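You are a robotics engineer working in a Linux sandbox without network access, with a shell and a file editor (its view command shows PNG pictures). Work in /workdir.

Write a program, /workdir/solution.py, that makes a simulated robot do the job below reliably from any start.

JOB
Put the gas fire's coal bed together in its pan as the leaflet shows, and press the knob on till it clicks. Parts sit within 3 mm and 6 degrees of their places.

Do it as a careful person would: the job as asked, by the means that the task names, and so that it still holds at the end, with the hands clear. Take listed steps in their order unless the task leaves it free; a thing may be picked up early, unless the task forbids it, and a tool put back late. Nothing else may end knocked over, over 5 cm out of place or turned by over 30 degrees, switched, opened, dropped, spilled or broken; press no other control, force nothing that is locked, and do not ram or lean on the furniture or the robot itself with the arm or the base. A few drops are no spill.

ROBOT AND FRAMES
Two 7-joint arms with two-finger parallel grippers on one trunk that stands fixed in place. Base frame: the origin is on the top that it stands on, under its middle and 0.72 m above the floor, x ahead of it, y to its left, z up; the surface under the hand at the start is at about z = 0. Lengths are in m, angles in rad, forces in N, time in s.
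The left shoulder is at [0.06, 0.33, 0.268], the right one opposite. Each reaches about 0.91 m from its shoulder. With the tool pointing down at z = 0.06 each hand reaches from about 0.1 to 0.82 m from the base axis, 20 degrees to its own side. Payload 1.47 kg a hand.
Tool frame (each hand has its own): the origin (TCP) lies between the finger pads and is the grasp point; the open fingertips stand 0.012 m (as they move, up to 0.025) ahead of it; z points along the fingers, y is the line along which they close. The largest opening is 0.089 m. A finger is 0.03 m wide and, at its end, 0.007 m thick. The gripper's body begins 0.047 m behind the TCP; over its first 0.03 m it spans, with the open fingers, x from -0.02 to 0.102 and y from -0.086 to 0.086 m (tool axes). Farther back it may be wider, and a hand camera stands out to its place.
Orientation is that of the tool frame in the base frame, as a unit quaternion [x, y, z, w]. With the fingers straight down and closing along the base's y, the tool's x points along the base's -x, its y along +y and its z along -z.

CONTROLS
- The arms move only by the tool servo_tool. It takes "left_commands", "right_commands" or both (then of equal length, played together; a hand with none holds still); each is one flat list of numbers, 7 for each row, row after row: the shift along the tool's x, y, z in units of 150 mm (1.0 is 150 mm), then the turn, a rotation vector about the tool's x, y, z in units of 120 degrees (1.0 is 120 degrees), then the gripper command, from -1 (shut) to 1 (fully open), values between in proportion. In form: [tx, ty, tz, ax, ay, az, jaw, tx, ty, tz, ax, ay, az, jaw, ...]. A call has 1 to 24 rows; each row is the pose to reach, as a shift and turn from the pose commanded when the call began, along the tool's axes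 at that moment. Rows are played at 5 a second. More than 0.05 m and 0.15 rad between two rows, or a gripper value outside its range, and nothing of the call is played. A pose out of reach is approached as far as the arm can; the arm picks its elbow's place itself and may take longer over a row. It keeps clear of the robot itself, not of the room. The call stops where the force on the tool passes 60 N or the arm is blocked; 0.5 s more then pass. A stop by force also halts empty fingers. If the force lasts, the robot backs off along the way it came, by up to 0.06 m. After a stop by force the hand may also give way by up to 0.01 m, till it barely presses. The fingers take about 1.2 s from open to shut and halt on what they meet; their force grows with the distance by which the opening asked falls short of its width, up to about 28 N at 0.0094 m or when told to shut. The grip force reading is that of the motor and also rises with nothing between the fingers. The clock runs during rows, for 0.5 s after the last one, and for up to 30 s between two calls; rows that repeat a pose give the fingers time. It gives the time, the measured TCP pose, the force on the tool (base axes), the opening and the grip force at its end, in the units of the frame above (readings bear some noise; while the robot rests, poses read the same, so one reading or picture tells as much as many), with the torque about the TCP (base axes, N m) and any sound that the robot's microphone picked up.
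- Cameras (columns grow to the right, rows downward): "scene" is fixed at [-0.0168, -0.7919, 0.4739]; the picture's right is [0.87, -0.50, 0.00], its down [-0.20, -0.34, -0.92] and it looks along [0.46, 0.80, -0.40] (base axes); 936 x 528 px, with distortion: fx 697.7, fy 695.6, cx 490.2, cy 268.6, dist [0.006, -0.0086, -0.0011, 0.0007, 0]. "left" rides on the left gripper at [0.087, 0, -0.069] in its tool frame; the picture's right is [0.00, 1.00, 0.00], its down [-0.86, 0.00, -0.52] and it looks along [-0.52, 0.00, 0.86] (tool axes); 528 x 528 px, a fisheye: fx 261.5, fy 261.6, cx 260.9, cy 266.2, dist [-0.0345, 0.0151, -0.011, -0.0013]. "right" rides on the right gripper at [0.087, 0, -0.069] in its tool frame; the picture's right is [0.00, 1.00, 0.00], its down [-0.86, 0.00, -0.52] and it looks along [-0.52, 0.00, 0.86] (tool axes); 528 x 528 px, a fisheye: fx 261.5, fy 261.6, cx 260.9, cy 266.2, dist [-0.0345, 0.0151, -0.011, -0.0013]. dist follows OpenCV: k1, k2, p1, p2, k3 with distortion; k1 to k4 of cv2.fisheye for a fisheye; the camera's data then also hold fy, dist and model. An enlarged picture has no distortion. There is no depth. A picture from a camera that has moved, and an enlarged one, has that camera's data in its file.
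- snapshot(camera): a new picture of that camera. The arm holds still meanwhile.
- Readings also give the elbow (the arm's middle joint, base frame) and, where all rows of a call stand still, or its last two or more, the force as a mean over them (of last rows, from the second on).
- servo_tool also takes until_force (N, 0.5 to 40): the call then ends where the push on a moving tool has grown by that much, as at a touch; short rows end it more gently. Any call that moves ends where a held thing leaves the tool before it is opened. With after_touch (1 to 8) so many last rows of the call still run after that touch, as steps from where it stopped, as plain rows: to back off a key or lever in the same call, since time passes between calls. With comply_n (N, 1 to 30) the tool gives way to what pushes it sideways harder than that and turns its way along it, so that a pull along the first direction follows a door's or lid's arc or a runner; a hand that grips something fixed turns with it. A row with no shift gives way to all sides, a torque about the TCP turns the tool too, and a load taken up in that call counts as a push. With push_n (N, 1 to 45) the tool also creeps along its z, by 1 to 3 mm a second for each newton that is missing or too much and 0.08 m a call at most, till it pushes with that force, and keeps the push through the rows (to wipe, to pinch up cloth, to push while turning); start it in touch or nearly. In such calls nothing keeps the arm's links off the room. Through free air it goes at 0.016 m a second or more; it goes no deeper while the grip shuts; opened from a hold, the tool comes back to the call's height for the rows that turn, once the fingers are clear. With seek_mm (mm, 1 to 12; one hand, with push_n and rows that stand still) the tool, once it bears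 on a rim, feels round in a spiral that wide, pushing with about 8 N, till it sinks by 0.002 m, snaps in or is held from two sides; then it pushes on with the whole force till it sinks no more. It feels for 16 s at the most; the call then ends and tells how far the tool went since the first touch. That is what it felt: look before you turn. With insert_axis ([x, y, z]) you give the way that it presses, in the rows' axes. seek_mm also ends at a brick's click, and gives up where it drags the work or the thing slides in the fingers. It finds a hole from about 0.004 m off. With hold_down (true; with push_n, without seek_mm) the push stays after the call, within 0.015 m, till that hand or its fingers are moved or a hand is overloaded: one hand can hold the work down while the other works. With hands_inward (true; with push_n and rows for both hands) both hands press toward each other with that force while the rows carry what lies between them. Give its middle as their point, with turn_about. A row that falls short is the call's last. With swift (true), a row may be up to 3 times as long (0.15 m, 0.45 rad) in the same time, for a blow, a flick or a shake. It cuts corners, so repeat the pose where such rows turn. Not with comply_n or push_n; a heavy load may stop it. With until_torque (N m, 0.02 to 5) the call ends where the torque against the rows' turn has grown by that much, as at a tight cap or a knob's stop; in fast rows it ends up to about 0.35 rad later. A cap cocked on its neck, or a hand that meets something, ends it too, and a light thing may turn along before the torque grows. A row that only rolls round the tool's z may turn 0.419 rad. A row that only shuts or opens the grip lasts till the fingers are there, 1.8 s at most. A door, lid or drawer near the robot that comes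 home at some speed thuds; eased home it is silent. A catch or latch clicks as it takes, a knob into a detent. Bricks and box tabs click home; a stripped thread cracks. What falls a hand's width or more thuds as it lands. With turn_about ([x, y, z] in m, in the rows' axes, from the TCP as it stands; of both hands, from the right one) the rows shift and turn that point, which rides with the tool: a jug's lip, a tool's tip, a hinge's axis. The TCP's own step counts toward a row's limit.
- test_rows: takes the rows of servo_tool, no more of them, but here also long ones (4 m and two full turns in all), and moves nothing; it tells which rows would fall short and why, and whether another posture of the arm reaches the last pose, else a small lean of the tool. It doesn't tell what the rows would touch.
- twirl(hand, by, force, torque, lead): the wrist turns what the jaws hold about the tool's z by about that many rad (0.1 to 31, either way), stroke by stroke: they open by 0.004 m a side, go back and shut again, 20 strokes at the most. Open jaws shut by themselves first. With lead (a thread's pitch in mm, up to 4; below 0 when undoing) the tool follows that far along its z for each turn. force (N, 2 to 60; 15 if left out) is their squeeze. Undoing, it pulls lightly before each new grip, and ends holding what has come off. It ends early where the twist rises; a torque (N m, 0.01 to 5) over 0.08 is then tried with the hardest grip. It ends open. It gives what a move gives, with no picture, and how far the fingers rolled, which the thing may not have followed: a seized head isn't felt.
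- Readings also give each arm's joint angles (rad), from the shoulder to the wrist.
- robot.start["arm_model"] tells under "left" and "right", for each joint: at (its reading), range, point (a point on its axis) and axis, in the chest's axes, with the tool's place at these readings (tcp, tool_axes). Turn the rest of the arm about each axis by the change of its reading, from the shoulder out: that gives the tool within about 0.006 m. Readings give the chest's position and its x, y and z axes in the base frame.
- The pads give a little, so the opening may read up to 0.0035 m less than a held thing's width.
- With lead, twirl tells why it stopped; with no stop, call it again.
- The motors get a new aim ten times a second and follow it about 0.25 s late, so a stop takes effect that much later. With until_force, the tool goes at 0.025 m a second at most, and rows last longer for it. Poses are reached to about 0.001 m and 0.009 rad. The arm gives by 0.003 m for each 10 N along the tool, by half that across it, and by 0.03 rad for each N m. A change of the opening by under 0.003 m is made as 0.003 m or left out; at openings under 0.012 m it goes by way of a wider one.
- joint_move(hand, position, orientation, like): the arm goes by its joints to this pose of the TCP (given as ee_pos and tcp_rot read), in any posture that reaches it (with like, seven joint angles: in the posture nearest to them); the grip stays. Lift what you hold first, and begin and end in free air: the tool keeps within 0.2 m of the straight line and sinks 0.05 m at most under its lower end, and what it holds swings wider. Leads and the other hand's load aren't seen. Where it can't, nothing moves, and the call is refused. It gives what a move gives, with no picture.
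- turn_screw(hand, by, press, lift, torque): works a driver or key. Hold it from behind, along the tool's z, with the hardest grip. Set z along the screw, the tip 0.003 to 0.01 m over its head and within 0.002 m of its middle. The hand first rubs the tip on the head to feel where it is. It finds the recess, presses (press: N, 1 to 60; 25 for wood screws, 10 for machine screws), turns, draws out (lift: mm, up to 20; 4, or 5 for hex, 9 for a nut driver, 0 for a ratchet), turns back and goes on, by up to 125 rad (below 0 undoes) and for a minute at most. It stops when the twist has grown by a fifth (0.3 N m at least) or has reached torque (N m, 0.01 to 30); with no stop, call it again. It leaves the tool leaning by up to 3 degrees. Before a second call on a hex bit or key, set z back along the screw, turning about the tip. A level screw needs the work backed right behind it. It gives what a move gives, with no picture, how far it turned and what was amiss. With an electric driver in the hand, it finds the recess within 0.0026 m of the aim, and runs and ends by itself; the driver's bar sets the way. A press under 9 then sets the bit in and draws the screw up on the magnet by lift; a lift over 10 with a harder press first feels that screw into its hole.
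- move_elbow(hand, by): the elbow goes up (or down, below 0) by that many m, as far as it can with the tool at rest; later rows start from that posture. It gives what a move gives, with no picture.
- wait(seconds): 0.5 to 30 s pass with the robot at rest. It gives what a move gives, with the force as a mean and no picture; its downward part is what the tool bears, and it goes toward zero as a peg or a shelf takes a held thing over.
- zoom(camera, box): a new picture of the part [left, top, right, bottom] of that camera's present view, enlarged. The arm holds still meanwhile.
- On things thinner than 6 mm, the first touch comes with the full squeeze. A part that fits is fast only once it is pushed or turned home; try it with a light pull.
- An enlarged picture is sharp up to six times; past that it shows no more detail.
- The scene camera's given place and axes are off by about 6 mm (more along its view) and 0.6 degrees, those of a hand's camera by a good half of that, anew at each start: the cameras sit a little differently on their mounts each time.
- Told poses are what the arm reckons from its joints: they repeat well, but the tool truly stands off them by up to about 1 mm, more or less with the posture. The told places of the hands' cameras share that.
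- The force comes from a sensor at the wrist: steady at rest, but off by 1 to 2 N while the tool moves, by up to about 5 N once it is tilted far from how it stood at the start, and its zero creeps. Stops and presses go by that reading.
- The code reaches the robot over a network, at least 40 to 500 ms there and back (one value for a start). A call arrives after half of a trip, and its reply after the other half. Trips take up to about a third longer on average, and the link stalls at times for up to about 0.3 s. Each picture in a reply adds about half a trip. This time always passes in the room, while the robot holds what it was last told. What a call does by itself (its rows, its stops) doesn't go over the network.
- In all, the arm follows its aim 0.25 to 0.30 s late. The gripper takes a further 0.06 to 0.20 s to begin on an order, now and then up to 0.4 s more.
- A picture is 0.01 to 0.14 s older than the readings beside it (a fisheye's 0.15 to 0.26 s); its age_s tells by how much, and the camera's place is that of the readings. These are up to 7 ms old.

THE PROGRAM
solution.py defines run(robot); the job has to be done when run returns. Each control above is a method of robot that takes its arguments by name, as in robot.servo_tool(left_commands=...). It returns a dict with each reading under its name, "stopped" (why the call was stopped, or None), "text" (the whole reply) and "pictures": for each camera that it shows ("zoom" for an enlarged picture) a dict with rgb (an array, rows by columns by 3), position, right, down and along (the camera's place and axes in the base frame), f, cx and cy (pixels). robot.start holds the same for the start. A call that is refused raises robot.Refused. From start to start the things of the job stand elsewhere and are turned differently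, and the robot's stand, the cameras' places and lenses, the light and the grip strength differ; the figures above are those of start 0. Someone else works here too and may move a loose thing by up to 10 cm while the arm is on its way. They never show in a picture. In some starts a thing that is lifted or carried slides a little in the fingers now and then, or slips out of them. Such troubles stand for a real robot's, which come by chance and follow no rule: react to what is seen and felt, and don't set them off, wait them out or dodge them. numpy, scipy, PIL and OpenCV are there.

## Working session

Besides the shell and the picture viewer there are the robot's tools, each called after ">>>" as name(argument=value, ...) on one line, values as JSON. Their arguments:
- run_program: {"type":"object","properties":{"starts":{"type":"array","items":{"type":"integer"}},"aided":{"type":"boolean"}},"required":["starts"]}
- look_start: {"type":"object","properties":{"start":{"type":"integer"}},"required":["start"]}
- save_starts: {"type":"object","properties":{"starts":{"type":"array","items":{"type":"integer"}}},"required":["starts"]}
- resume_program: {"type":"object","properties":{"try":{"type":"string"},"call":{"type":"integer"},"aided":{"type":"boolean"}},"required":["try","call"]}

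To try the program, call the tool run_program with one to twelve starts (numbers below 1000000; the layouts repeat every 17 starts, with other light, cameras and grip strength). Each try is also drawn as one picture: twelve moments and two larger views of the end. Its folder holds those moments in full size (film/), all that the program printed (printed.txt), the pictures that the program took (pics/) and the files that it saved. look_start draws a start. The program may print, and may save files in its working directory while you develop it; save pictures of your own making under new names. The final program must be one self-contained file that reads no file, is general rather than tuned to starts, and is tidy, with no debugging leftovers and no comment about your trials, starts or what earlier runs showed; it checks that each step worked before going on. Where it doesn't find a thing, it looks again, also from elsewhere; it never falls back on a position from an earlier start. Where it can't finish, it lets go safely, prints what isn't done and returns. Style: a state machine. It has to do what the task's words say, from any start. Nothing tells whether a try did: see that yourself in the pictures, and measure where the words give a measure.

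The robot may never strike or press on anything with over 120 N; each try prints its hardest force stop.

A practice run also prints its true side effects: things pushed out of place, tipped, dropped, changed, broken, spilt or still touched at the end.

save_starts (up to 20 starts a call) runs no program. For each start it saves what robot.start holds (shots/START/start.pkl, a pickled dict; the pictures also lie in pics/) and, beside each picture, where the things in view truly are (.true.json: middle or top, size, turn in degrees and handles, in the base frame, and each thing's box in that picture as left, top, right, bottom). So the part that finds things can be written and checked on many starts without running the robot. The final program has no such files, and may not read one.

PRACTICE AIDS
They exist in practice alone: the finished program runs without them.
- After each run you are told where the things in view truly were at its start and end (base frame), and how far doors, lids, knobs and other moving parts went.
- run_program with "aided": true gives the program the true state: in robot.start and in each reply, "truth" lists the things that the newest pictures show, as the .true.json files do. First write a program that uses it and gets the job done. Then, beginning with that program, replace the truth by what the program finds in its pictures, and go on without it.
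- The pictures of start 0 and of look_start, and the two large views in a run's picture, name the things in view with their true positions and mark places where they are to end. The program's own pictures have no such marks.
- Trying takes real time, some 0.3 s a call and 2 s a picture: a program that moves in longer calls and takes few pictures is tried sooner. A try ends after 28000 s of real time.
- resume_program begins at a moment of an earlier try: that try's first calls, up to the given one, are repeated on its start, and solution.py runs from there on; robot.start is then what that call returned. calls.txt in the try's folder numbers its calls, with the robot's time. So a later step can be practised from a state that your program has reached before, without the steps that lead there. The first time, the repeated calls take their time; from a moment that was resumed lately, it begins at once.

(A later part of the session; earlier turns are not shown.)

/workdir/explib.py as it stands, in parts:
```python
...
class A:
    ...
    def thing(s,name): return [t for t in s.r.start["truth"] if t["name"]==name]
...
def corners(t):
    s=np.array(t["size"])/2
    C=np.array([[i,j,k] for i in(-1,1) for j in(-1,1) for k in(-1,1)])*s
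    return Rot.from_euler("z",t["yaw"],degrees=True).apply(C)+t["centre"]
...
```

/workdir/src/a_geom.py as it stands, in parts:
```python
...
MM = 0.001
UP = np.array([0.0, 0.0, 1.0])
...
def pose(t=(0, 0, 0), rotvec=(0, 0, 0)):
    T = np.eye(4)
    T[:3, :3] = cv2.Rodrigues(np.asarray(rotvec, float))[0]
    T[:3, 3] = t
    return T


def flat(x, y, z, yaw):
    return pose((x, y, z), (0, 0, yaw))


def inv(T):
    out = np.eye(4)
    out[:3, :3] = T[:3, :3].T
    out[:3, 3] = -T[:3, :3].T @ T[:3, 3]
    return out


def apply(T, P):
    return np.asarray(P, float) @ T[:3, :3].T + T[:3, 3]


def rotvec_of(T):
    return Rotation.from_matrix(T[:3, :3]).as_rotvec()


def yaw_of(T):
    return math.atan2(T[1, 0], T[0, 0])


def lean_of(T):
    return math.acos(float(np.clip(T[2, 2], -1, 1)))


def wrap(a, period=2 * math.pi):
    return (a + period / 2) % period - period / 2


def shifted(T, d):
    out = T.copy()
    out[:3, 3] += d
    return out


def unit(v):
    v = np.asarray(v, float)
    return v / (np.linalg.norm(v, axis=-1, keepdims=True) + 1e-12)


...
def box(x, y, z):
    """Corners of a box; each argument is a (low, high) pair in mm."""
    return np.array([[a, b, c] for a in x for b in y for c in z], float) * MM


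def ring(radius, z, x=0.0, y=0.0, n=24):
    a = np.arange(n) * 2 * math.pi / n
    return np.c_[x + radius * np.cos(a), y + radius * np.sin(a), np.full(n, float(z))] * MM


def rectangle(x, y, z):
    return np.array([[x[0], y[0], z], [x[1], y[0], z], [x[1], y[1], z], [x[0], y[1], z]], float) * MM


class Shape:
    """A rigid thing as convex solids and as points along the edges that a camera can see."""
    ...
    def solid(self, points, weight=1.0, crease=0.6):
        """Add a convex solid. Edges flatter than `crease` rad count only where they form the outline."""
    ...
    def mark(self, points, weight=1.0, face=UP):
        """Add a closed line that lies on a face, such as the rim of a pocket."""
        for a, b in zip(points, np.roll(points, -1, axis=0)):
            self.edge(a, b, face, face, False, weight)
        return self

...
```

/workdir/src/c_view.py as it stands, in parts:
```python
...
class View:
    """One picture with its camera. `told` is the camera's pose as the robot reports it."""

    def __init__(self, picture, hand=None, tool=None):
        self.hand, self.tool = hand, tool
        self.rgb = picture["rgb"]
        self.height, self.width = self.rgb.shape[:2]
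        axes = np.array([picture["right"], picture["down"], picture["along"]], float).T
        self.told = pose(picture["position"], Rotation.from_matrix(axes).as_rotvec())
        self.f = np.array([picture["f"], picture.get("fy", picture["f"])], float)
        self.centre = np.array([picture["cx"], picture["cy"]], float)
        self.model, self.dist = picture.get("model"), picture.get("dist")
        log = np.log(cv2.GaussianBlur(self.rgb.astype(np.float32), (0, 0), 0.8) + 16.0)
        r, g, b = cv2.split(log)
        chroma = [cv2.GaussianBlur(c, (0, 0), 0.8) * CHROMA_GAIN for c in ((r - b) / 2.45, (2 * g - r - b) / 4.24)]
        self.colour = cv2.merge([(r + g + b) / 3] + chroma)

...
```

View /workdir/v/a.png

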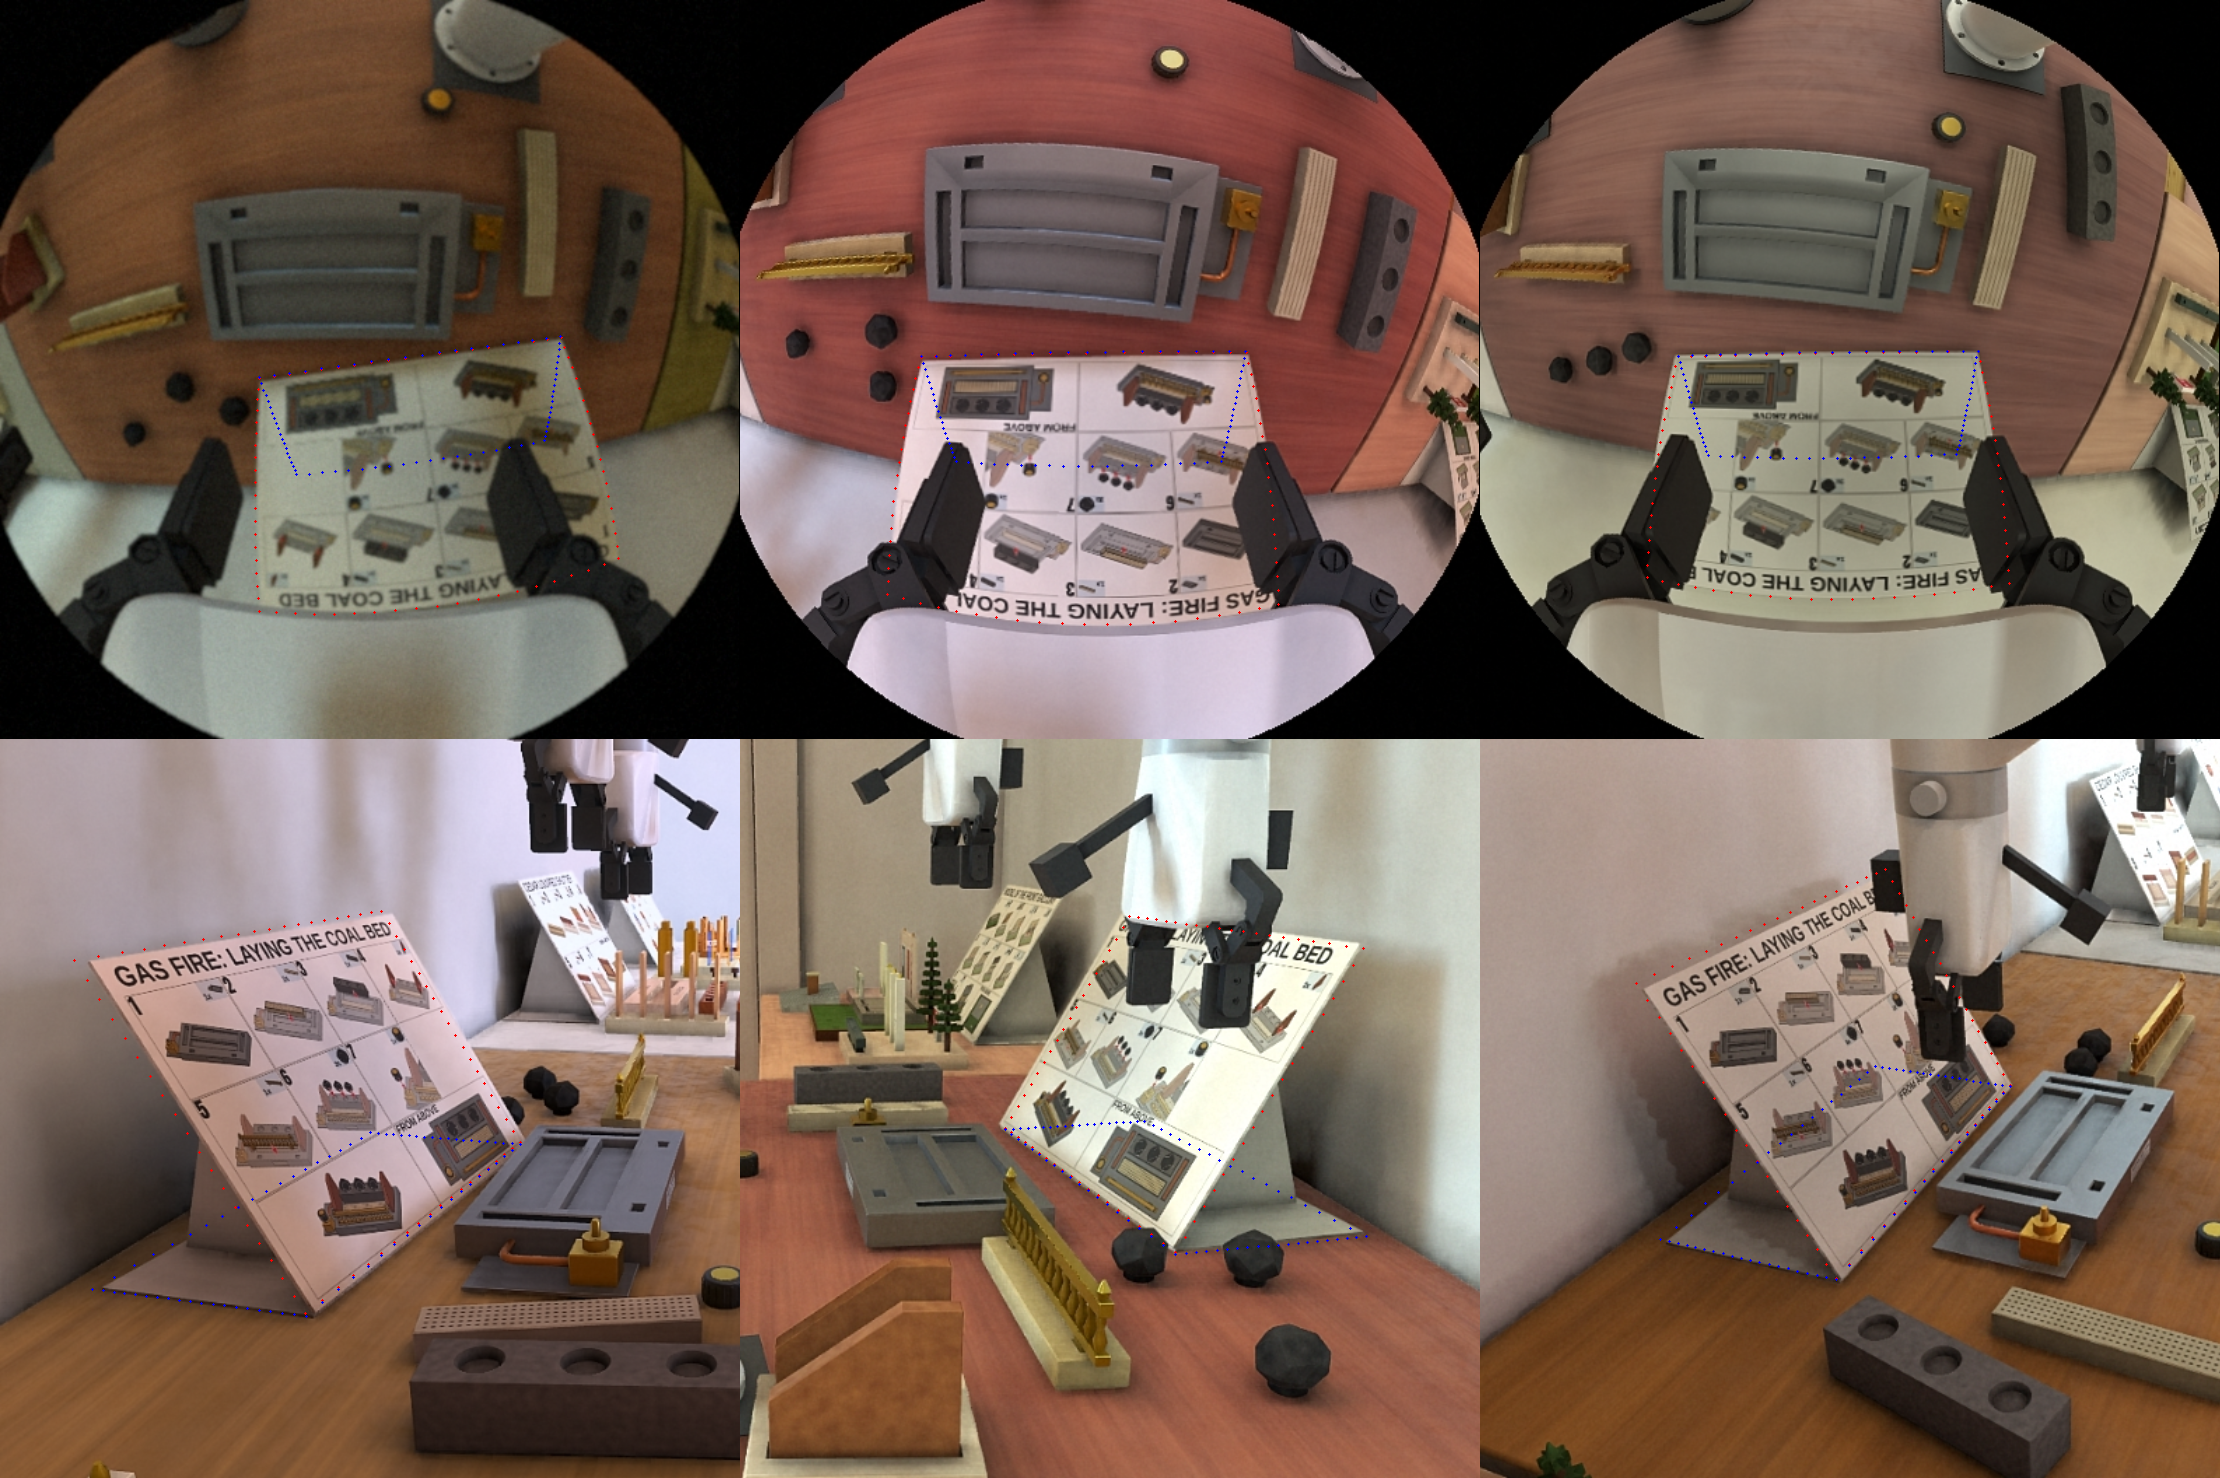

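```bash
cd /workdir && cat > src/b_kit.py <<'E'


# ---------------------------------------------------------------- the kit (sizes in mm)

def block(half_x, half_y, height, bevel=0.3):
    return box((bevel - half_x, half_x - bevel), (bevel - half_y, half_y - bevel), (0, height - bevel))


def pan_shape():
    shape = Shape(4).solid(block(145, 85, 34))
    shape.solid(box((-205, -145), (-75, 60), (0, 5)), 0.3)
    shape.solid(box((-194, -162), (-65, -25), (5, 34)), 0.7)
    shape.solid(np.vstack([ring(11, z, -178, -45, 16) for z in (34, 44)]), 0.3)
    shape.solid(np.vstack([ring(4, z, -178, -45, 8) for z in (44, 57)]), 0.0)
    shape.solid(box((-183, -173), (-25, 40), (5, 24)), 0.0)
    shape.mark(rectangle((-102, 102), (15.5, 69.5), 34), 0.5).mark(rectangle((-102, 102), (-38.5, 3.5), 34), 0.5)
    for side in (-1, 1):
        shape.mark(rectangle((113 * side, 131 * side), (-38, 70), 34), 0.5)
        shape.mark(rectangle((80 * side, 100 * side), (-73.5, -59.5), 34), 0.5)
    return shape


def leaflet_shape():
    board = [[x, y + d, z] for x in (-210, 210) for y, z in ((-96, 2), (54, 265)) for d in (0, 3)]
    shape = Shape(10).solid(np.array(board) * MM)
    shape.solid(box((-210, 210), (-92, 96), (0, 3)), 0.0)
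    prop = [[x, y, z] for x in (-190, 190) for y, z in ((-88, 3), (50, 3), (20, 190))]
    return shape.solid(np.array(prop) * MM, 0.0)


def support_shape():
    shape = Shape().solid(block(100, 25, 50, 0.4))
    for x in (-64, 0, 64):
        shape.mark(ring(15.4, 50, x), 0.6)
    return shape


def cheek_shape():
    outline = ((-51.7, 0), (51.7, 0), (51.7, 99.7), (20, 99.7), (-51.7, 48))
    return Shape().solid(np.array([[x, y, z] for x in (-6.8, 6.8) for y, z in outline]) * MM, crease=0.5)


def fret_shape():
    shape = Shape()
    for z in ((16.2, 23.8), (50.2, 59.8)):
        shape.solid(box((-124.8, 124.8), (-4.8, 4.8), z))
    for side in (-1, 1):
        shape.solid(box((82 * side, 98 * side), (-4.8, 4.8), (0, 16)), 0.5)
        finial = [ring(r, z, 117 * side, n=12) for r, z in ((3, 60), (5, 65), (1, 73))]
        shape.solid(np.vstack(finial), 1.0, crease=3)
    return shape


def coal_shape():
    lump = [[18.9, 13.2, 13.5], [23.4, -0.6, 14.1], [-5.1, 22.3, 15.3], [11.7, -19.7, 15.4], [-20.4, 10.9, 15.5],
            [-23.1, -1.4, 15.8], [-7.9, -21.5, 17.8], [-10.0, -21.0, 19.1], [22.1, -7.1, 26.6], [-22.0, 7.0, 27.2],
            [-1.7, 22.7, 28.4], [0.2, 22.9, 28.7], [-2.9, -22.9, 29.1], [-19.3, -12.8, 29.2], [-19.9, -11.2, 30.0],
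            [20.1, 11.1, 30.0], [-4.5, -22.3, 30.7], [-13.2, 0.7, 37.4], [15.3, -2.5, 37.9], [9.0, 10.5, 39.1],
            [14.3, 0.4, 39.3], [-2.5, -14.6, 40.4], [-6.7, 11.9, 40.9], [-3.5, -12.5, 42.0]]
    shape = Shape(1.5).solid(np.vstack([np.array(lump) * MM, ring(12, 8, n=8)]), crease=3)
    return shape.solid(np.vstack([ring(12, z, n=12) for z in (0, 8)]), 0.5, crease=3)


def knob_shape():
    body = np.vstack([ring(16.6, 0), ring(16.6, 19.5), ring(14.5, 22)])
    return Shape(1.5).solid(body, 0.6, crease=3).mark(ring(11.2, 22), 1.5)


class Kind:
    """A sort of thing. `turns` tells in how many turns about its upright it is the same (0: in any).

    Parts also have their `width` between the fingers, the `depth` of their seat, and `grips`:
    the fingertips' middle in the part's frame (mm), the camera's heading and the tool's lean (degrees)."""

    def __init__(self, name, shape, turns, width=0, depth=0, grips=()):
        self.name, self.shape, self.turns = name, shape, turns
        self.width, self.depth, self.grips = width * MM, depth * MM, grips
        self.middle = (shape.corners.min(axis=0) + shape.corners.max(axis=0)) / 2
        self.radius = np.linalg.norm(shape.corners - self.middle, axis=1).max()
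        self.bulk = Shape().solid(shape.corners, 0.0) if name == "brass fret" else shape


def grips(points, headings, leans):
    return [(point, heading, lean) for point in points for heading in headings for lean in leans]


ALL_ROUND = range(0, 360, 15)
PAN = Kind("burner pan", pan_shape(), 1)
LEAFLET = Kind("leaflet", leaflet_shape(), 1)
RACK = Kind("cheek rack", Shape().solid(block(55, 65, 22)), 2)
STAND = Kind("fret stand", Shape().solid(block(110, 25, 22)), 2)
PLAQUE = Kind("burner plaque", Shape().solid(block(100, 19, 26)), 2, 38, 10,
              grips([(0, 0, 14)], (0, 180), (0, -15)))
SUPPORT = Kind("coal support", support_shape(), 2, 50, 10, grips([(0, 0, 27)], (0, 180), (0, -15)))
CHEEK = Kind("side cheek", cheek_shape(), 1, 14, 16, grips([(0, 14, 62)], (90, 270), (0, -15, 15, 25)))
FRET = Kind("brass fret", fret_shape(), 2, 10, 16, grips([(0, 0, 36)], (0, 180), (-12,)))
COAL = Kind("moulded coal", coal_shape(), 0, 46, 8, grips([(0, 0, 11)], ALL_ROUND, (0, -20)))
KNOB = Kind("valve knob", knob_shape(), 0, 34, 14, grips([(0, 0, 5)], ALL_ROUND, (0, -20, 15, 25, 32)))

# The leaflet's steps in their order: the part, and where its foot sits in the pan's frame.
STEPS = [(kind, pose(np.array(foot) * MM)) for kind, foot in (
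    (PLAQUE, (0, -17.5, 24)), (SUPPORT, (0, 42.5, 24)), (CHEEK, (-122, 16, 18)), (CHEEK, (122, 16, 18)),
    (FRET, (0, -66.5, 18)), (COAL, (0, 42.5, 66)), (COAL, (-64, 42.5, 66)), (COAL, (64, 42.5, 66)),
    (KNOB, (-178, -45, 44)))]


class Thing:
    def __init__(self, kind, where):
        self.kind, self.pose = kind, where

    @property
    def middle(self):
        return apply(self.pose, self.kind.middle)

    def gap(self, points):
        """A lower bound of the distance from these points to the thing."""
        own = apply(inv(self.pose), points)
        far = np.linalg.norm(own - self.kind.middle, axis=1) - self.kind.radius
        own = own[far < 0.04]
        if not len(own):
            return far.min()
        return min((own @ planes[:, :3].T + planes[:, 3]).max(axis=1).min() for _, planes in self.kind.bulk.solids)


# ---------------------------------------------------------------- the hand (tool frame)

FULL_OPENING = 0.0889
TOOL_DOWN = np.diag([1.0, -1.0, -1.0, 1.0])


def fingertip(opening):
    """How far the fingertips stand ahead of the TCP; the fingers swing on links."""
    return math.sqrt(0.055 ** 2 - (0.035465 - (FULL_OPENING - opening) / 2) ** 2) - 0.030039


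def tool_pose(point, heading, lean=0.0):
    """The tool pointing down with its camera toward `heading`; a positive lean brings the camera lower."""
    return flat(*point, heading) @ pose(rotvec=(0, lean, 0)) @ TOOL_DOWN


FINGER_BACK = ((7, 0), (7, 9), (8, 18), (13, 24), (15, 36), (21, 44), (29, 51), (37, 58), (42, 70))


@functools.lru_cache(maxsize=None)
def hand_points(opening_mm):
    """Points on the fingers, and points on the rest of the hand."""
    half, tip = opening_mm / 2, fingertip(opening_mm * MM) / MM
    outline = FINGER_BACK + ((0, 0), (0, 12), (0, 24))
    fingers = [[x, side * (half + out), tip - back]
               for side in (-1, 1) for x in (-15, -5, 5, 15) for out, back in outline]
    body = [[x, y, -47] for x in np.linspace(-30, 30, 6) for y in np.linspace(-55, 55, 10)]
    body += [[x, y, z] for z in (-70, -100, -130) for x in (-38, 0, 38) for y in (-58, -29, 0, 29, 58)]
    camera = [[x, y, z] for x, z in ((50, -80), (62, -72), (74, -64), (86, -58), (98, -52), (106, -64), (112, -78))
              for y in (-14, 0, 14)]
    wrist = np.vstack([ring(52, z, n=12) for z in (-160, -200, -240, -280)])
    return np.array(fingers) * MM, np.vstack([np.array(body + camera) * MM, wrist])


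@functools.lru_cache(maxsize=None)
def hand_screen(opening_mm):
    """What the hand hides from its own camera."""
    half, tip = opening_mm / 2, fingertip(opening_mm * MM) / MM
    shape = Shape().solid(box((-36, 36), (-58, 58), (-150, -51)), 0.0)
    for side in (-1, 1):
        for outline in (((0, 0), (8, 0), (15, 24), (15, 38), (0, 38)), ((0, 36), (17, 36), (44, 62), (-8, 80))):
            points = [[x, side * (half + out), tip - back] for x in (-16, 16) for out, back in outline]
            shape.solid(np.array(points) * MM, 0.0)
    return shape
E
sed -i '1s/^/import functools\n/' src/a_geom.py
cat > src/e_arm.py <<'E'


# ---------------------------------------------------------------- the arms

ROW_SHIFT, ROW_TURN = 0.04, 0.13
ROWS_PER_CALL = 20
WRIST_BACK, WRIST_OFFSET = 0.247, 0.076
ARM_SHORTEST, ARM_LONGEST = 0.125, 0.642


def between(a, b, share):
    turn = pose(rotvec=share * rotvec_of(inv(a) @ b))
    return shifted(a @ turn, share * (b[:3, 3] - a[:3, 3]))


def apart(a, b):
    """Distance and angle between two poses."""
    return np.linalg.norm(a[:3, 3] - b[:3, 3]), np.linalg.norm(rotvec_of(inv(a) @ b))


def line(a, b, step=ROW_SHIFT):
    distance, angle = apart(a, b)
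    n = max(1, math.ceil(max(distance / step, angle / ROW_TURN)))
    return [between(a, b, (i + 1) / n) for i in range(n)]


class Arm:
    """One arm: its readings, the pose it was last told to take, and the calls that move it."""

    def __init__(self, robot, readings, name):
        self.robot, self.readings, self.name = robot, readings, name
        self.side = 1 if name == "left" else -1
        chest = np.array(robot.start["chest position"])
        self.shoulder = chest + np.array(robot.start["arm_model"][name]["point"][0]) @ robot.start["chest axes"]
        self.aim = self.tool
        self.order = self.opening
        self.mount = np.eye(4)
        self.calibrated = False

    def read(self, key):
        return self.readings[f"{self.name}_{key}"]

    @property
    def tool(self):
        return pose(self.read("ee_pos"), Rotation.from_quat(self.read("tcp_rot")).as_rotvec())

    @property
    def opening(self):
        return float(np.clip(self.read("grip_width"), 0, FULL_OPENING))

    def call(self, control, **arguments):
        reply = getattr(self.robot, control)(**arguments)
        self.readings.update(reply)
        return reply

    def rows(self, poses):
        jaw = 2 * self.order / FULL_OPENING - 1
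        steps = [inv(self.aim) @ p for p in poses]
        numbers = [np.r_[s[:3, 3] / 0.15, rotvec_of(s) / math.radians(120), jaw] for s in steps]
        return {f"{self.name}_commands": [float(n) for n in np.concatenate(numbers)]}

    def play(self, poses, **options):
        """Go through the poses. Tells whether the last one was reached."""
        for first in range(0, len(poses), ROWS_PER_CALL):
            chunk = poses[first:first + ROWS_PER_CALL]
            reply = self.call("servo_tool", **self.rows(chunk), **options)
            distance, angle = apart(chunk[-1], self.tool)
            self.aim = chunk[-1] if distance < 0.9 * MM and angle < 0.007 else self.tool
            if reply["stopped"] or distance > 8 * MM or angle > 0.06:
                return False
        return True

    def move(self, target, step=ROW_SHIFT, **options):
        return self.play(line(self.aim, target, step), **options)

    def grip(self, opening):
        self.order = min(opening, FULL_OPENING)
        self.call("servo_tool", **self.rows([self.aim]))

    def rest(self, seconds=0.5):
        self.call("wait", seconds=seconds)

    def can_follow(self, poses):
        """Ask the robot whether it can go through these poses; it moves nothing."""
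        picks = np.unique(np.linspace(0, len(poses) - 1, 24).round().astype(int))
        try:
            return "fall short" not in self.robot.test_rows(**self.rows([poses[i] for i in picks]))["text"]
        except self.robot.Refused:
            return False

    def polar(self, T):
        """A pose as radius, bearing and height from the shoulder, the hand's tilt and its twist."""
        x, y = T[:2, 3] - self.shoulder[:2]
        bearing = math.atan2(y, x)
        local = flat(0, 0, 0, -bearing) @ T @ TOOL_DOWN
        tilt = unit(np.cross(UP, local[:3, 2])) * lean_of(local)
        return np.r_[math.hypot(x, y), bearing, T[2, 3], tilt[:2], yaw_of(pose(rotvec=-tilt) @ local)]

    def placed(self, polar):
        radius, bearing, height, tilt_x, tilt_y, twist = polar
        hand = pose((radius, 0, height), (tilt_x, tilt_y, 0)) @ flat(0, 0, 0, twist) @ TOOL_DOWN
        return flat(*self.shoulder[:2], 0, bearing) @ hand

    def sweep(self, corners):
        """Poses along polar corners, near enough to each other to be rows."""
        poses = []
        for a, b in zip(corners, corners[1:]):
            d = np.abs(b - a)
            length = math.hypot(d[0], d[2], d[1] * max(a[0], b[0]))
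            angle = abs(b[1] + b[5] - a[1] - a[5]) + math.hypot(d[3], d[4]) + 0.6 * d[1]
            n = math.ceil(max(length / ROW_SHIFT, angle / ROW_TURN) - 1e-6)
            poses += [self.placed(a + (b - a) * (i + 1) / n) for i in range(n)]
        return poses

    def stretch(self, T):
        """How far the wrist is from the shoulder with the tool at T."""
        wrist = T[:3, 3] - WRIST_BACK * T[:3, 2] - self.shoulder
        along = wrist @ T[:3, 2]
        return math.hypot(along, np.linalg.norm(wrist - along * T[:3, 2]) - WRIST_OFFSET)

    def strain(self, T):
        """How awkward a pose is for this arm; infinite where it is out of reach."""
        stretch, (_, bearing, _, _, _, twist) = self.stretch(T), self.polar(T)
        if stretch > ARM_LONGEST or abs(twist) > 2.75 or abs(bearing) > 2.3:
            return math.inf
        cramped, far = max(0.0, 0.16 - stretch) / 0.02, max(0.0, stretch - 0.55) / 0.05
        return cramped ** 2 + far ** 2 + (twist / 1.8) ** 4 + max(0.0, -self.side * bearing - 0.9) * 2

    def picture(self, box=None):
        """A picture of the hand's camera, or an enlarged part of it."""
        if box is None:
            picture = self.robot.snapshot(camera=self.name)["pictures"][self.name]
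        else:
            picture = self.robot.zoom(camera=self.name, box=[int(n) for n in box])["pictures"]["zoom"]
        return View(picture, self, self.tool, self.opening)
E
cat > src/f_plan.py <<'E'


# ---------------------------------------------------------------- planning

HIGHEST = 0.42
LOOK_HEIGHT = 0.07
HOVER = 0.012
ROOM_TO_GRIP, ROOM_TO_RELEASE = 0.020, 0.010

COLUMN = Kind("column", Shape().solid(np.vstack([ring(64, -20, n=12), ring(64, 12, n=12)]), 0.0)
              .solid(np.vstack([ring(46, z, n=12) for z in (0, 330)]), 0.0), 0)
MAST = Kind("mast", Shape().solid(np.vstack([ring(50, z, n=12) for z in (0, 100)]), 0.0)
            .solid(np.vstack([ring(25, z, n=12) for z in (0, 700)]), 0.0), 0)


def mm(length):
    return round(length / MM)


def clearance(points, things):
    return min((thing.gap(points) for thing in things), default=1.0)


def whole_hand(opening):
    return np.vstack(hand_points(mm(opening)))


def raised(T, height):
    return shifted(T, height * UP)


def grip_pose(kind, grip):
    """The tool's pose in the part's frame for one of its grips."""
    point, heading, lean = grip[0], math.radians(grip[1]), math.radians(grip[2])
    tips = np.array(point) * MM + 0.015 * abs(math.sin(lean)) * UP
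    return tool_pose(tips, heading, lean) @ pose((0, 0, -fingertip(kind.width)))


def same_places(kind, where):
    """The poses in which a part fills the same place."""
    count = kind.turns or 24
    return [where @ flat(0, 0, 0, 2 * math.pi * i / count) for i in range(count)]


def crowding(T, opening, things, table):
    """The cost of coming straight down to T among these things; infinite where the hand would touch one."""
    fingers, body = (apply(T, p) for p in hand_points(mm(opening)))
    if body[:, 2].min() < table + 0.008:
        return math.inf
    points = np.vstack([fingers, body])
    gap = clearance(np.vstack([points + h * UP for h in (0, 0.02, 0.05, 0.08)]), things)
    return math.inf if gap < 0.002 else (max(0.0, 0.016 - gap) / 0.005) ** 2


def route(arm, start, end, points, things):
    """The lowest way from start to end on which these points of the tool keep clear of the things."""
    a, b = arm.polar(start), arm.polar(end)
    enough = min(0.025, *(0.8 * clearance(apply(T, points), things) for T in (start, end)))
    ways = []
    for height in np.arange(max(a[2], b[2]), max(HIGHEST, a[2], b[2]) + 0.01, 0.03):
        for farthest in (1.0, 0.5, 0.36):
            out, over = a.copy(), b.copy()
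            for corner in (out, over):
                corner[2] = height
                corner[0] = np.clip(corner[0], 0.25 if abs(a[1] - b[1]) > 0.3 else 0.0, farthest)
                while arm.stretch(arm.placed(corner)) > ARM_LONGEST and corner[0] > 0.3:
                    corner[0] -= 0.005
            poses = arm.sweep([a, out, over, b]) or [end]
            halves = [between(p, q, 0.5) for p, q in zip([start] + poses, poses)]
            gap = clearance(np.vstack([apply(T, points) for T in poses + halves]), things)
            if gap >= enough:
                yield poses
            elif gap > min(enough, 0.004):
                ways.append((-gap, len(ways), poses))
    for way in sorted(ways):
        yield way[2]
E
python - <<'E'
import re
s=open('/workdir/src/c_view.py').read()
s=s.replace('''    def __init__(self, picture, hand=None, tool=None):
        self.hand, self.tool = hand, tool
''','''    def __init__(self, picture, arm=None, tool=None, opening=FULL_OPENING):
        self.arm, self.tool, self.opening = arm, tool, opening
''')
open('/workdir/src/c_view.py','w').write(s)
E
```

```text
(no output)
```

```bash
cd /workdir && cat > devlog.py <<'E'


import pickle as _pickle, time as _time
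class Spy:
    """Development wrapper: numbers the calls and keeps readings and truth with each picture."""
    def __init__(s, robot):
        s.r=robot; s.start=robot.start; s.Refused=robot.Refused; s.n=0; s.log=[]; s.tag=""; s.extra={}
        s.st={k:v for k,v in robot.start.items() if k not in("pictures","arm_model","text")}; s.truth=robot.start.get("truth") or []; s.low={}
    def __getattr__(s, name):
        f=getattr(s.r,name)
        def g(**kw):
            s.n+=1
            r=f(**kw)
            if name not in("snapshot","zoom","test_rows"):
                s.st.update({k:v for k,v in r.items() if k not in("pictures","text","truth")})
                if r.get("heard"): print("   HEARD",r["heard"],"call",s.n)
                if r.get("stopped") and "as much as was asked" not in r["stopped"]: print("   STOPPED call",s.n,r["stopped"])
                for h in("left","right"):
                    if h+"_elbow" in r and r[h+"_elbow"][2]<s.low.get(h,(9,))[0]: s.low[h]=(r[h+"_elbow"][2],s.n)
            if r.get("pictures"):
                s.truth=r.get("truth") or []
                k=list(r["pictures"])[0]
                s.log.append(dict(n=s.n,tag=s.tag,cam=kw.get("camera"),key=k,st=dict(s.st),truth=s.truth,pic={a:b for a,b in r["pictures"][k].items() if a!="rgb"},extra=dict(s.extra)))
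            return r
        return g
    def save(s):
        print("lowest elbows",s.low,"pictures",len(s.log)); _pickle.dump(s.log,open("log.pkl","wb"))
E
cat > aided1.py <<'E'

KINDS={k.name:k for k in (PAN,RACK,STAND,PLAQUE,SUPPORT,CHEEK,FRET,COAL,KNOB)}; KINDS["gas fire leaflet"]=LEAFLET
def from_truth(t):
    k=KINDS[t["name"]]; T=flat(t["centre"][0],t["centre"][1],t["foot_top_z"][0],math.radians(t["yaw"]))
    return T@pose((0.03,0,0)) if k is PAN else T
class Aided:
    def __init__(s,robot):
        s.r=robot; s.readings=dict(robot.start); s.arms=[Arm(robot,s.readings,n) for n in("left","right")]; s.things=[]
        s.fixed=[Thing(COLUMN,pose((*a.shoulder[:2],0))) for a in s.arms]+[Thing(MAST,pose())]; s.held=None; s.done=[]
    def shot(s,arm,tag,box=None):
        s.r.tag=tag; v=arm.picture(box)
        for name,k in KINDS.items():
            ts=[t for t in s.r.truth if t["name"]==name]; mine=[t for t in s.things if t.kind is k]
            cap={"side cheek":2,"moulded coal":3}.get(name,1)
            pairs=sorted((np.linalg.norm(from_truth(t)[:3,3]-m.pose[:3,3]),i,j) for i,t in enumerate(ts) for j,m in enumerate(mine))
            ui,uj=set(),set()
            for d,i,j in pairs:
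                if i in ui or j in uj or (d>0.02 and len(mine)<cap): continue
                ui.add(i); uj.add(j); m=mine[j]; T=from_truth(ts[i])
                if m is not s.held and (d>0.003 or abs(ts[i]["tilt"]-m.tilt)>2): print("   MOVED",name,(1000*(T[:3,3]-m.pose[:3,3])).round(),"yaw",round(math.degrees(wrap(yaw_of(T)-yaw_of(m.pose)))),"tilt",ts[i]["tilt"],"at",tag,"call",s.r.n)
                m.pose=T; m.tilt=ts[i]["tilt"]; m.t=ts[i]
            for i,t in enumerate(ts):
                if i not in ui and len(mine)<cap: m=Thing(k,from_truth(t)); m.tilt=t["tilt"]; m.t=t; s.things.append(m); mine.append(m)
        return v
    def travel(s,arm,end,load=None,skip=None):
        pts=whole_hand(arm.opening)
        if load is not None: pts=np.vstack([pts,load])
        things=[t for t in s.things if t is not skip]+s.fixed
        for i,poses in enumerate(route(arm,arm.aim,end,pts,things)):
            if arm.can_follow(poses):
                ok=arm.play(poses)
                if not ok: print("   travel failed",apart(arm.tool,end))
                return ok
            if i>5: break
        print("   NO ROUTE",arm.name,arm.polar(arm.aim).round(2),arm.polar(end).round(2)); return False
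    def park(s,arm): s.travel(arm,arm.placed([0.3,arm.side*1.0,0.34,0,0,0]))
    def options(s,kind,goal):
        pan=[t for t in s.things if t.kind is PAN][0]; table=pan.pose[2,3]; out=[]
        for thing in s.things:
            if thing.kind is not kind or thing in s.done or (thing.tilt>8): continue
            others=[t for t in s.things if t is not thing]+s.fixed
            for arm in s.arms:
                cache={}
                for grip in kind.grips:
                    G=grip_pose(kind,grip); pick=thing.pose@G
                    c=max(arm.strain(pick),arm.strain(raised(pick,LOOK_HEIGHT)))+(abs(grip[2])/10 if kind is not FRET else 0)
                    if c==math.inf: continue
                    best=(math.inf,None)
                    for P in same_places(kind,pan.pose@goal):
                        T=P@G; key=tuple(T.round(4).ravel()+0.0)
                        if kind.turns==0: P=P@flat(0,0,0,0)
                        if key not in cache:
                            k=max(arm.strain(T),arm.strain(raised(T,0.08)))
                            cache[key]=k+crowding(T,kind.width+ROOM_TO_RELEASE,others,table) if k<math.inf else k
                        if cache[key]<best[0]: best=(cache[key],P)
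                    if best[1] is None: continue
                    c+=best[0]+crowding(pick,kind.width+ROOM_TO_GRIP,others,table)
                    if c<math.inf: out.append((c,len(out),thing,arm,grip,G,best[1]))
        return sorted(out)
    def step(s,kind,goal):
        for attempt in range(3):
            t0=_time.process_time(); opts=s.options(kind,goal); chosen=None
            for c,_,thing,arm,grip,G,P in opts[:12]:
                for a in s.arms:
                    if a is not arm and apart(a.aim,a.placed([0.3,a.side*1.0,0.34,0,0,0]))[0]>0.01: s.park(a)
                pick=thing.pose@G; place=P@G; pts=whole_hand(kind.width+ROOM_TO_GRIP)
                w1=next(route(arm,arm.aim,raised(pick,LOOK_HEIGHT),pts,s.things+s.fixed),None)
                w2=next(route(arm,raised(pick,0.04),raised(place,0.05),pts,[t for t in s.things if t is not thing]+s.fixed),None)
                if w1 and w2 and arm.can_follow(w1[::3]+[w1[-1],pick]+w2[::3]+[w2[-1],place]): chosen=1; break
                print("   rejected",arm.name,grip,round(c,1),bool(w1),bool(w2))
            if not chosen: print("FAILED no option",kind.name,len(opts)); return
            print(kind.name,arm.name,grip,"cost %.1f"%c,"twist",arm.polar(pick)[5].round(2),arm.polar(place)[5].round(2),"cpu %.1f"%(_time.process_time()-t0),"call",s.r.n)
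            pan=[t for t in s.things if t.kind is PAN][0]; rel=inv(pan.pose)@P
            if not arm.calibrated:
                arm.calibrated=True; c0=arm.polar(tool_pose(pan.pose[:3,3],0))
                for tw,z,r in((-1.5,0.30,0),(1.5,0.30,0),(0,0.2,-0.04)):
                    if s.travel(arm,arm.placed([min(c0[0]+r,0.58),c0[1],z,0,0,tw])): arm.rest(); s.shot(arm,"calib")
            arm.order=kind.width+ROOM_TO_GRIP; before=thing.pose
            if not s.travel(arm,raised(pick,LOOK_HEIGHT)): continue
            arm.rest(); s.shot(arm,"pre "+kind.name)
            if apart(before,thing.pose)[0]>0.004: continue
            arm.move(thing.pose@G,0.02); arm.rest(); before=thing.pose; s.shot(arm,"at "+kind.name)
            if apart(before,thing.pose)[0]>0.004: arm.move(raised(arm.aim,0.07)); continue
            arm.grip(0); s.held=thing; inhand=inv(arm.tool)@thing.pose
            def dev(tag):
                s.shot(arm,tag+" "+kind.name); want=apply(arm.tool@inhand,kind.middle); d=arm.tool[:3,:3].T@(np.array(thing.t["centre"])-want)*1000
                bad=np.linalg.norm(d)>2.5 or thing.tilt>2
                print("     ","SLID" if bad else "",tag,d.round(1),"tilt",thing.tilt,"w",arm.opening,"f",arm.read("finger_force"),"call",s.r.n)
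                return np.linalg.norm(d)>30
            arm.move(raised(arm.aim,0.04),0.02); arm.rest()
            lost=dev("lift")
            if not lost:
                load=apply(inhand,kind.shape.edges[::3,:3])
                hover=raised(pan.pose@rel@inv(inhand),kind.depth+HOVER)
                s.travel(arm,raised(hover,0.02),load,thing); arm.move(hover); arm.rest()
                lost=dev("hover")
            if lost:
                arm.rest(2); s.shot(arm,"lost"); arm.grip(0.06); arm.move(raised(arm.aim,0.1)); arm.rest(); s.shot(arm,"lost"); print("   LOST",thing.t); s.held=None; continue
            d=(pan.pose@rel)[:3,3]-thing.pose[:3,3]; d[2]=0
            if np.linalg.norm(d)>0.0016: arm.move(shifted(arm.aim,d))
            z0=arm.tool[2,3]
            arm.move(raised(arm.aim,-HOVER-kind.depth-0.015),0.003,until_force=35 if kind is KNOB else 8)
            short=HOVER+kind.depth-(z0-arm.tool[2,3])
            arm.grip(kind.width+ROOM_TO_RELEASE); arm.move(raised(arm.aim,0.07),0.02); arm.rest(); s.shot(arm,"after "+kind.name); s.held=None
            e=(inv(pan.pose@goal)@thing.pose)[:3,3]*1000
            print("      short %.1f"%(short*1000),"end",e.round(1),"tilt",thing.tilt,"BAD" if np.abs(e).max()>2.5 else "",np.round(arm.read("joint angles"),1))
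            if np.abs(e).max()<2.5: s.done.append(thing); return
    def run(s):
        for a in s.arms: a.move(shifted(a.aim,[0,0,max(0,0.33-a.aim[2,3])]))
        for a in sorted(s.arms,key=lambda a:-a.side*a.polar(a.aim)[1]): s.park(a)
        for a in s.arms:
            for az in (-0.45,0.55):
                s.travel(a,a.placed([0.36,a.side*az,0.34,0,-0.15,0])); a.rest(); s.shot(a,"survey")
        for kind,goal in STEPS: s.step(kind,goal)
        for a in s.arms: s.park(a)
        print("DONE",len(s.done))
def run(robot):
    spy=Spy(robot)
    try: Aided(spy).run()
    finally: spy.save()
E
cat src/[a-f]_*.py devlog.py aided1.py > solution.py; python -c "import solution"
```

```text
(no output)
```

>>> run_program(starts=[12], aided=true)

```text
start 12: the program ran to its end; ended at 367 s after 299 calls; force stops 0; side effects: none; picture: runs/011_start12/film.png
truly, at the start (base frame, m): burner pan middle [0.335, 0.28, 0.02], turned -99.0 degrees; burner plaque middle [0.248, 0.502, 0.004], turned 6.0 degrees; coal support middle [0.266, 0.573, 0.016], turned 1.0 degrees; moulded coal middle [0.473, 0.027, 0.012], turned -79.0 degrees; moulded coal middle [0.437, -0.044, 0.012], turned 9.0 degrees; moulded coal middle [0.482, -0.123, 0.012], turned 32.0 degrees; side cheek middle [0.122, -0.158, 0.049], turned -83.0 degrees; side cheek middle [0.129, -0.217, 0.049], turned -83.0 degrees; brass fret middle [0.358, -0.111, 0.035], turned -81.0 degrees; valve knob middle [0.103, 0.409, 0.002], turned 158.0 degrees; verandah post middle [0.292, 0.857, 0.07], turned -86.0 degrees; fret stand middle [0.358, -0.111, 0.002], turned -81.0 degrees; gas fire leaflet middle [0.571, 0.293, 0.123], turned -86.0 degrees; fretwork beam middle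 [0.221, 0.922, 0.021], turned -86.0 degrees; verandah post middle [0.286, 0.927, 0.07], turned -86.0 degrees; short pine tree middle [0.367, 0.847, 0.066], turned -86.0 degrees
truly, at the end (base frame, m): burner pan middle [0.336, 0.279, 0.02], turned -99.0 degrees; burner plaque middle [0.313, 0.253, 0.028], turned -99.0 degrees; coal support middle [0.373, 0.243, 0.04], turned -99.0 degrees; moulded coal middle [0.364, 0.18, 0.078], turned -39.0 degrees; moulded coal middle [0.384, 0.307, 0.078], turned 80.0 degrees; moulded coal middle [0.374, 0.243, 0.078], turned 66.0 degrees; side cheek middle [0.366, 0.368, 0.059], turned -99.0 degrees; side cheek middle [0.328, 0.127, 0.059], turned -99.0 degrees; brass fret middle [0.266, 0.26, 0.045], turned -99.0 degrees; valve knob middle [0.315, 0.433, 0.046], turned 125.0 degrees; cedar slat middle [0.326, -0.615, 0.067], turned -86.0 degrees; cedar slat middle [0.371, -0.611, 0.067], turned -86.0 degrees; cedar slat middle [0.416, -0.608, 0.067], turned -86.0 degrees; cedar slat middle [0.461, -0.605, 0.067], turned -86.0 degrees; slat rack middle [0.416, -0.608, 0.005], turned -86.0 degrees; cedar slat middle [0.506, -0.601, 0.067], turned -86.0 degrees
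0.014 f 21.5 call 103
       hover [ 0.1 -0.  -0. ] tilt 0 w 0.014 f 22.1 call 109
      short -0.2 end [ 0.4 -0.1  0. ] tilt 0  [-0.1 -0.4  0.   2.6  0.   0.9 -0.3]
   rejected left ((0, 14, 62), 90, 0) 5.2 True True
side cheek right ((0, 14, 62), 90, 15) cost 6.2 twist -0.79 -1.16 cpu 0.1 call 118
   STOPPED call 141 stopped in row 2 (right hand): the held thing left the tool; the commanded pose is now the measured one
      SLID lift [ 9.5  0.4 38.5] tilt 0 w 0.0 f 17.4 call 143
   LOST {'name': 'side cheek', 'centre': [0.129, -0.218, 0.049], 'size': [0.014, 0.104, 0.1], 'yaw': -83.0, 'tilt': 0, 'foot_top_z': [-0.001, 0.099]}
   rejected left ((0, 14, 62), 90, 0) 5.2 True True
side cheek right ((0, 14, 62), 90, 15) cost 6.3 twist -0.78 -1.16 cpu 0.1 call 154
       lift [0.1 0.3 0.4] tilt 0 w 0.014 f 21.6 call 166
       hover [-0.5 -0.4 -0.3] tilt 0 w 0.014 f 21.9 call 171
      short -0.1 end [ 0.5 -1.   0. ] tilt 0  [ 0.3  0.5  0.7  1.7 -0.1  1.2  1.2]
brass fret right ((0, 0, 36), 180, -12) cost 1.4 twist 1.11 0.18 cpu 0.0 call 177
       lift [-0.1 -0.1  0.6] tilt 0 w 0.0099 f 22.2 call 188
       hover [-0.7  0.1  1.1] tilt 0 w 0.0099 f 21.7 call 193
      short -1.4 end [-0.3  0.3  0. ] tilt 0  [-1.1 -0.7  2.2  1.7  0.8  0.9 -0.7]
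moulded coal left ((0, 0, 11), 285, 0) cost 4.9 twist 0.07 0.11 cpu 0.7 call 203
       lift [ 0.9 -0.6 -0.4] tilt 0 w 0.0456 f 21.8 call 215
       hover [ 0.9 -0.9  0.4] tilt 0 w 0.0456 f 21.7 call 220
      short 0.5 end [0.6 0.8 0. ] tilt 0  [ 0.1 -0.4  0.2  2.6  0.1  0.9  0. ]
moulded coal left ((0, 0, 11), 315, 0) cost 4.9 twist 0.15 0.7 cpu 0.4 call 226
       lift [ 1.  -0.1 -0.2] tilt 0 w 0.0452 f 21.8 call 237
       hover [-0.1  0.1  0.1] tilt 1 w 0.0452 f 20.5 call 242
      short -0.0 end [-0.2  0.7  0. ] tilt 0  [-0.  -0.4  0.1  2.6  0.   0.9  0.7]
moulded coal left ((0, 0, 11), 345, 0) cost 5.0 twist -1.01 -0.49 cpu 0.3 call 248
       lift [-0.6 -1.5  0.2] tilt 0 w 0.0452 f 21.6 call 260
       hover [-0.4 -1.7 -0. ] tilt 0 w 0.0452 f 22.5 call 265
      short -0.0 end [0.4 0.8 0. ] tilt 0  [ 0.2 -0.4  0.2  2.6  0.1  0.9 -0.6]
valve knob left ((0, 0, 5), 270, 32) cost 3.9 twist 0.1 0.23 cpu 0.4 call 272
       lift [-0.9 -0.5  0.1] tilt 0 w 0.034 f 21.7 call 284
       hover [-0.4 -1.2  0.6] tilt 0 w 0.034 f 22.2 call 289
   HEARD snap call 291
      short -4.3 end [-0.8  0.2  0. ] tilt 0  [-0.3 -0.  -0.2  2.3  0.1  1.4  0.1]
DONE 9
lowest elbows {'left': (0.439, 209), 'right': (0.446, 135)} pictures 60
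```

```bash
cd /workdir; head -20 runs/011_start12/printed.txt
```

```text
   NO ROUTE right [ 0.55  0.75  0.33  0.   -0.    2.39] [ 0.3  -1.    0.34  0.    0.   -0.  ]
burner plaque left ((0, 0, 14), 0, 0) cost 11.7 twist -0.64 -1.43 cpu 0.0 call 31
       lift [-0.4 -0.  -0.3] tilt 0 w 0.0379 f 21.9 call 56
       hover [-0.3 -0.2  0.2] tilt 0 w 0.0379 f 21.9 call 62
      short -0.5 end [ 0.3 -1.   0. ] tilt 0  [ 0.2 -0.6  0.1  2.9  0.1  0.8 -1.5]
coal support left ((0, 0, 27), 0, 0) cost 5.1 twist -0.85 -1.46 cpu 0.0 call 68
       lift [ 0.4 -0.2  0.5] tilt 0 w 0.05 f 21.3 call 79
      SLID hover [-0.2  0.3  3.4] tilt 0 w 0.05 f 21.3 call 85
      short 2.6 end [-0.2 -0.3  0. ] tilt 0  [ 0.1 -0.4  0.1  2.7  0.1  0.8 -1.5]
side cheek left ((0, 14, 62), 90, 0) cost 5.4 twist 1.54 -0.27 cpu 0.0 call 91
       lift [-0.1  0.4  0.3] tilt 1 w 0.014 f 21.5 call 103
       hover [ 0.1 -0.  -0. ] tilt 0 w 0.014 f 22.1 call 109
      short -0.2 end [ 0.4 -0.1  0. ] tilt 0  [-0.1 -0.4  0.   2.6  0.   0.9 -0.3]
   rejected left ((0, 14, 62), 90, 0) 5.2 True True
side cheek right ((0, 14, 62), 90, 15) cost 6.2 twist -0.79 -1.16 cpu 0.1 call 118
   STOPPED call 141 stopped in row 2 (right hand): the held thing left the tool; the commanded pose is now the measured one
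      SLID lift [ 9.5  0.4 38.5] tilt 0 w 0.0 f 17.4 call 143
   LOST {'name': 'side cheek', 'centre': [0.129, -0.218, 0.049], 'size': [0.014, 0.104, 0.1], 'yaw': -83.0, 'tilt': 0, 'foot_top_z': [-0.001, 0.099]}
   rejected left ((0, 14, 62), 90, 0) 5.2 True True
side cheek right ((0, 14, 62), 90, 15) cost 6.3 twist -0.78 -1.16 cpu 0.1 call 154
```

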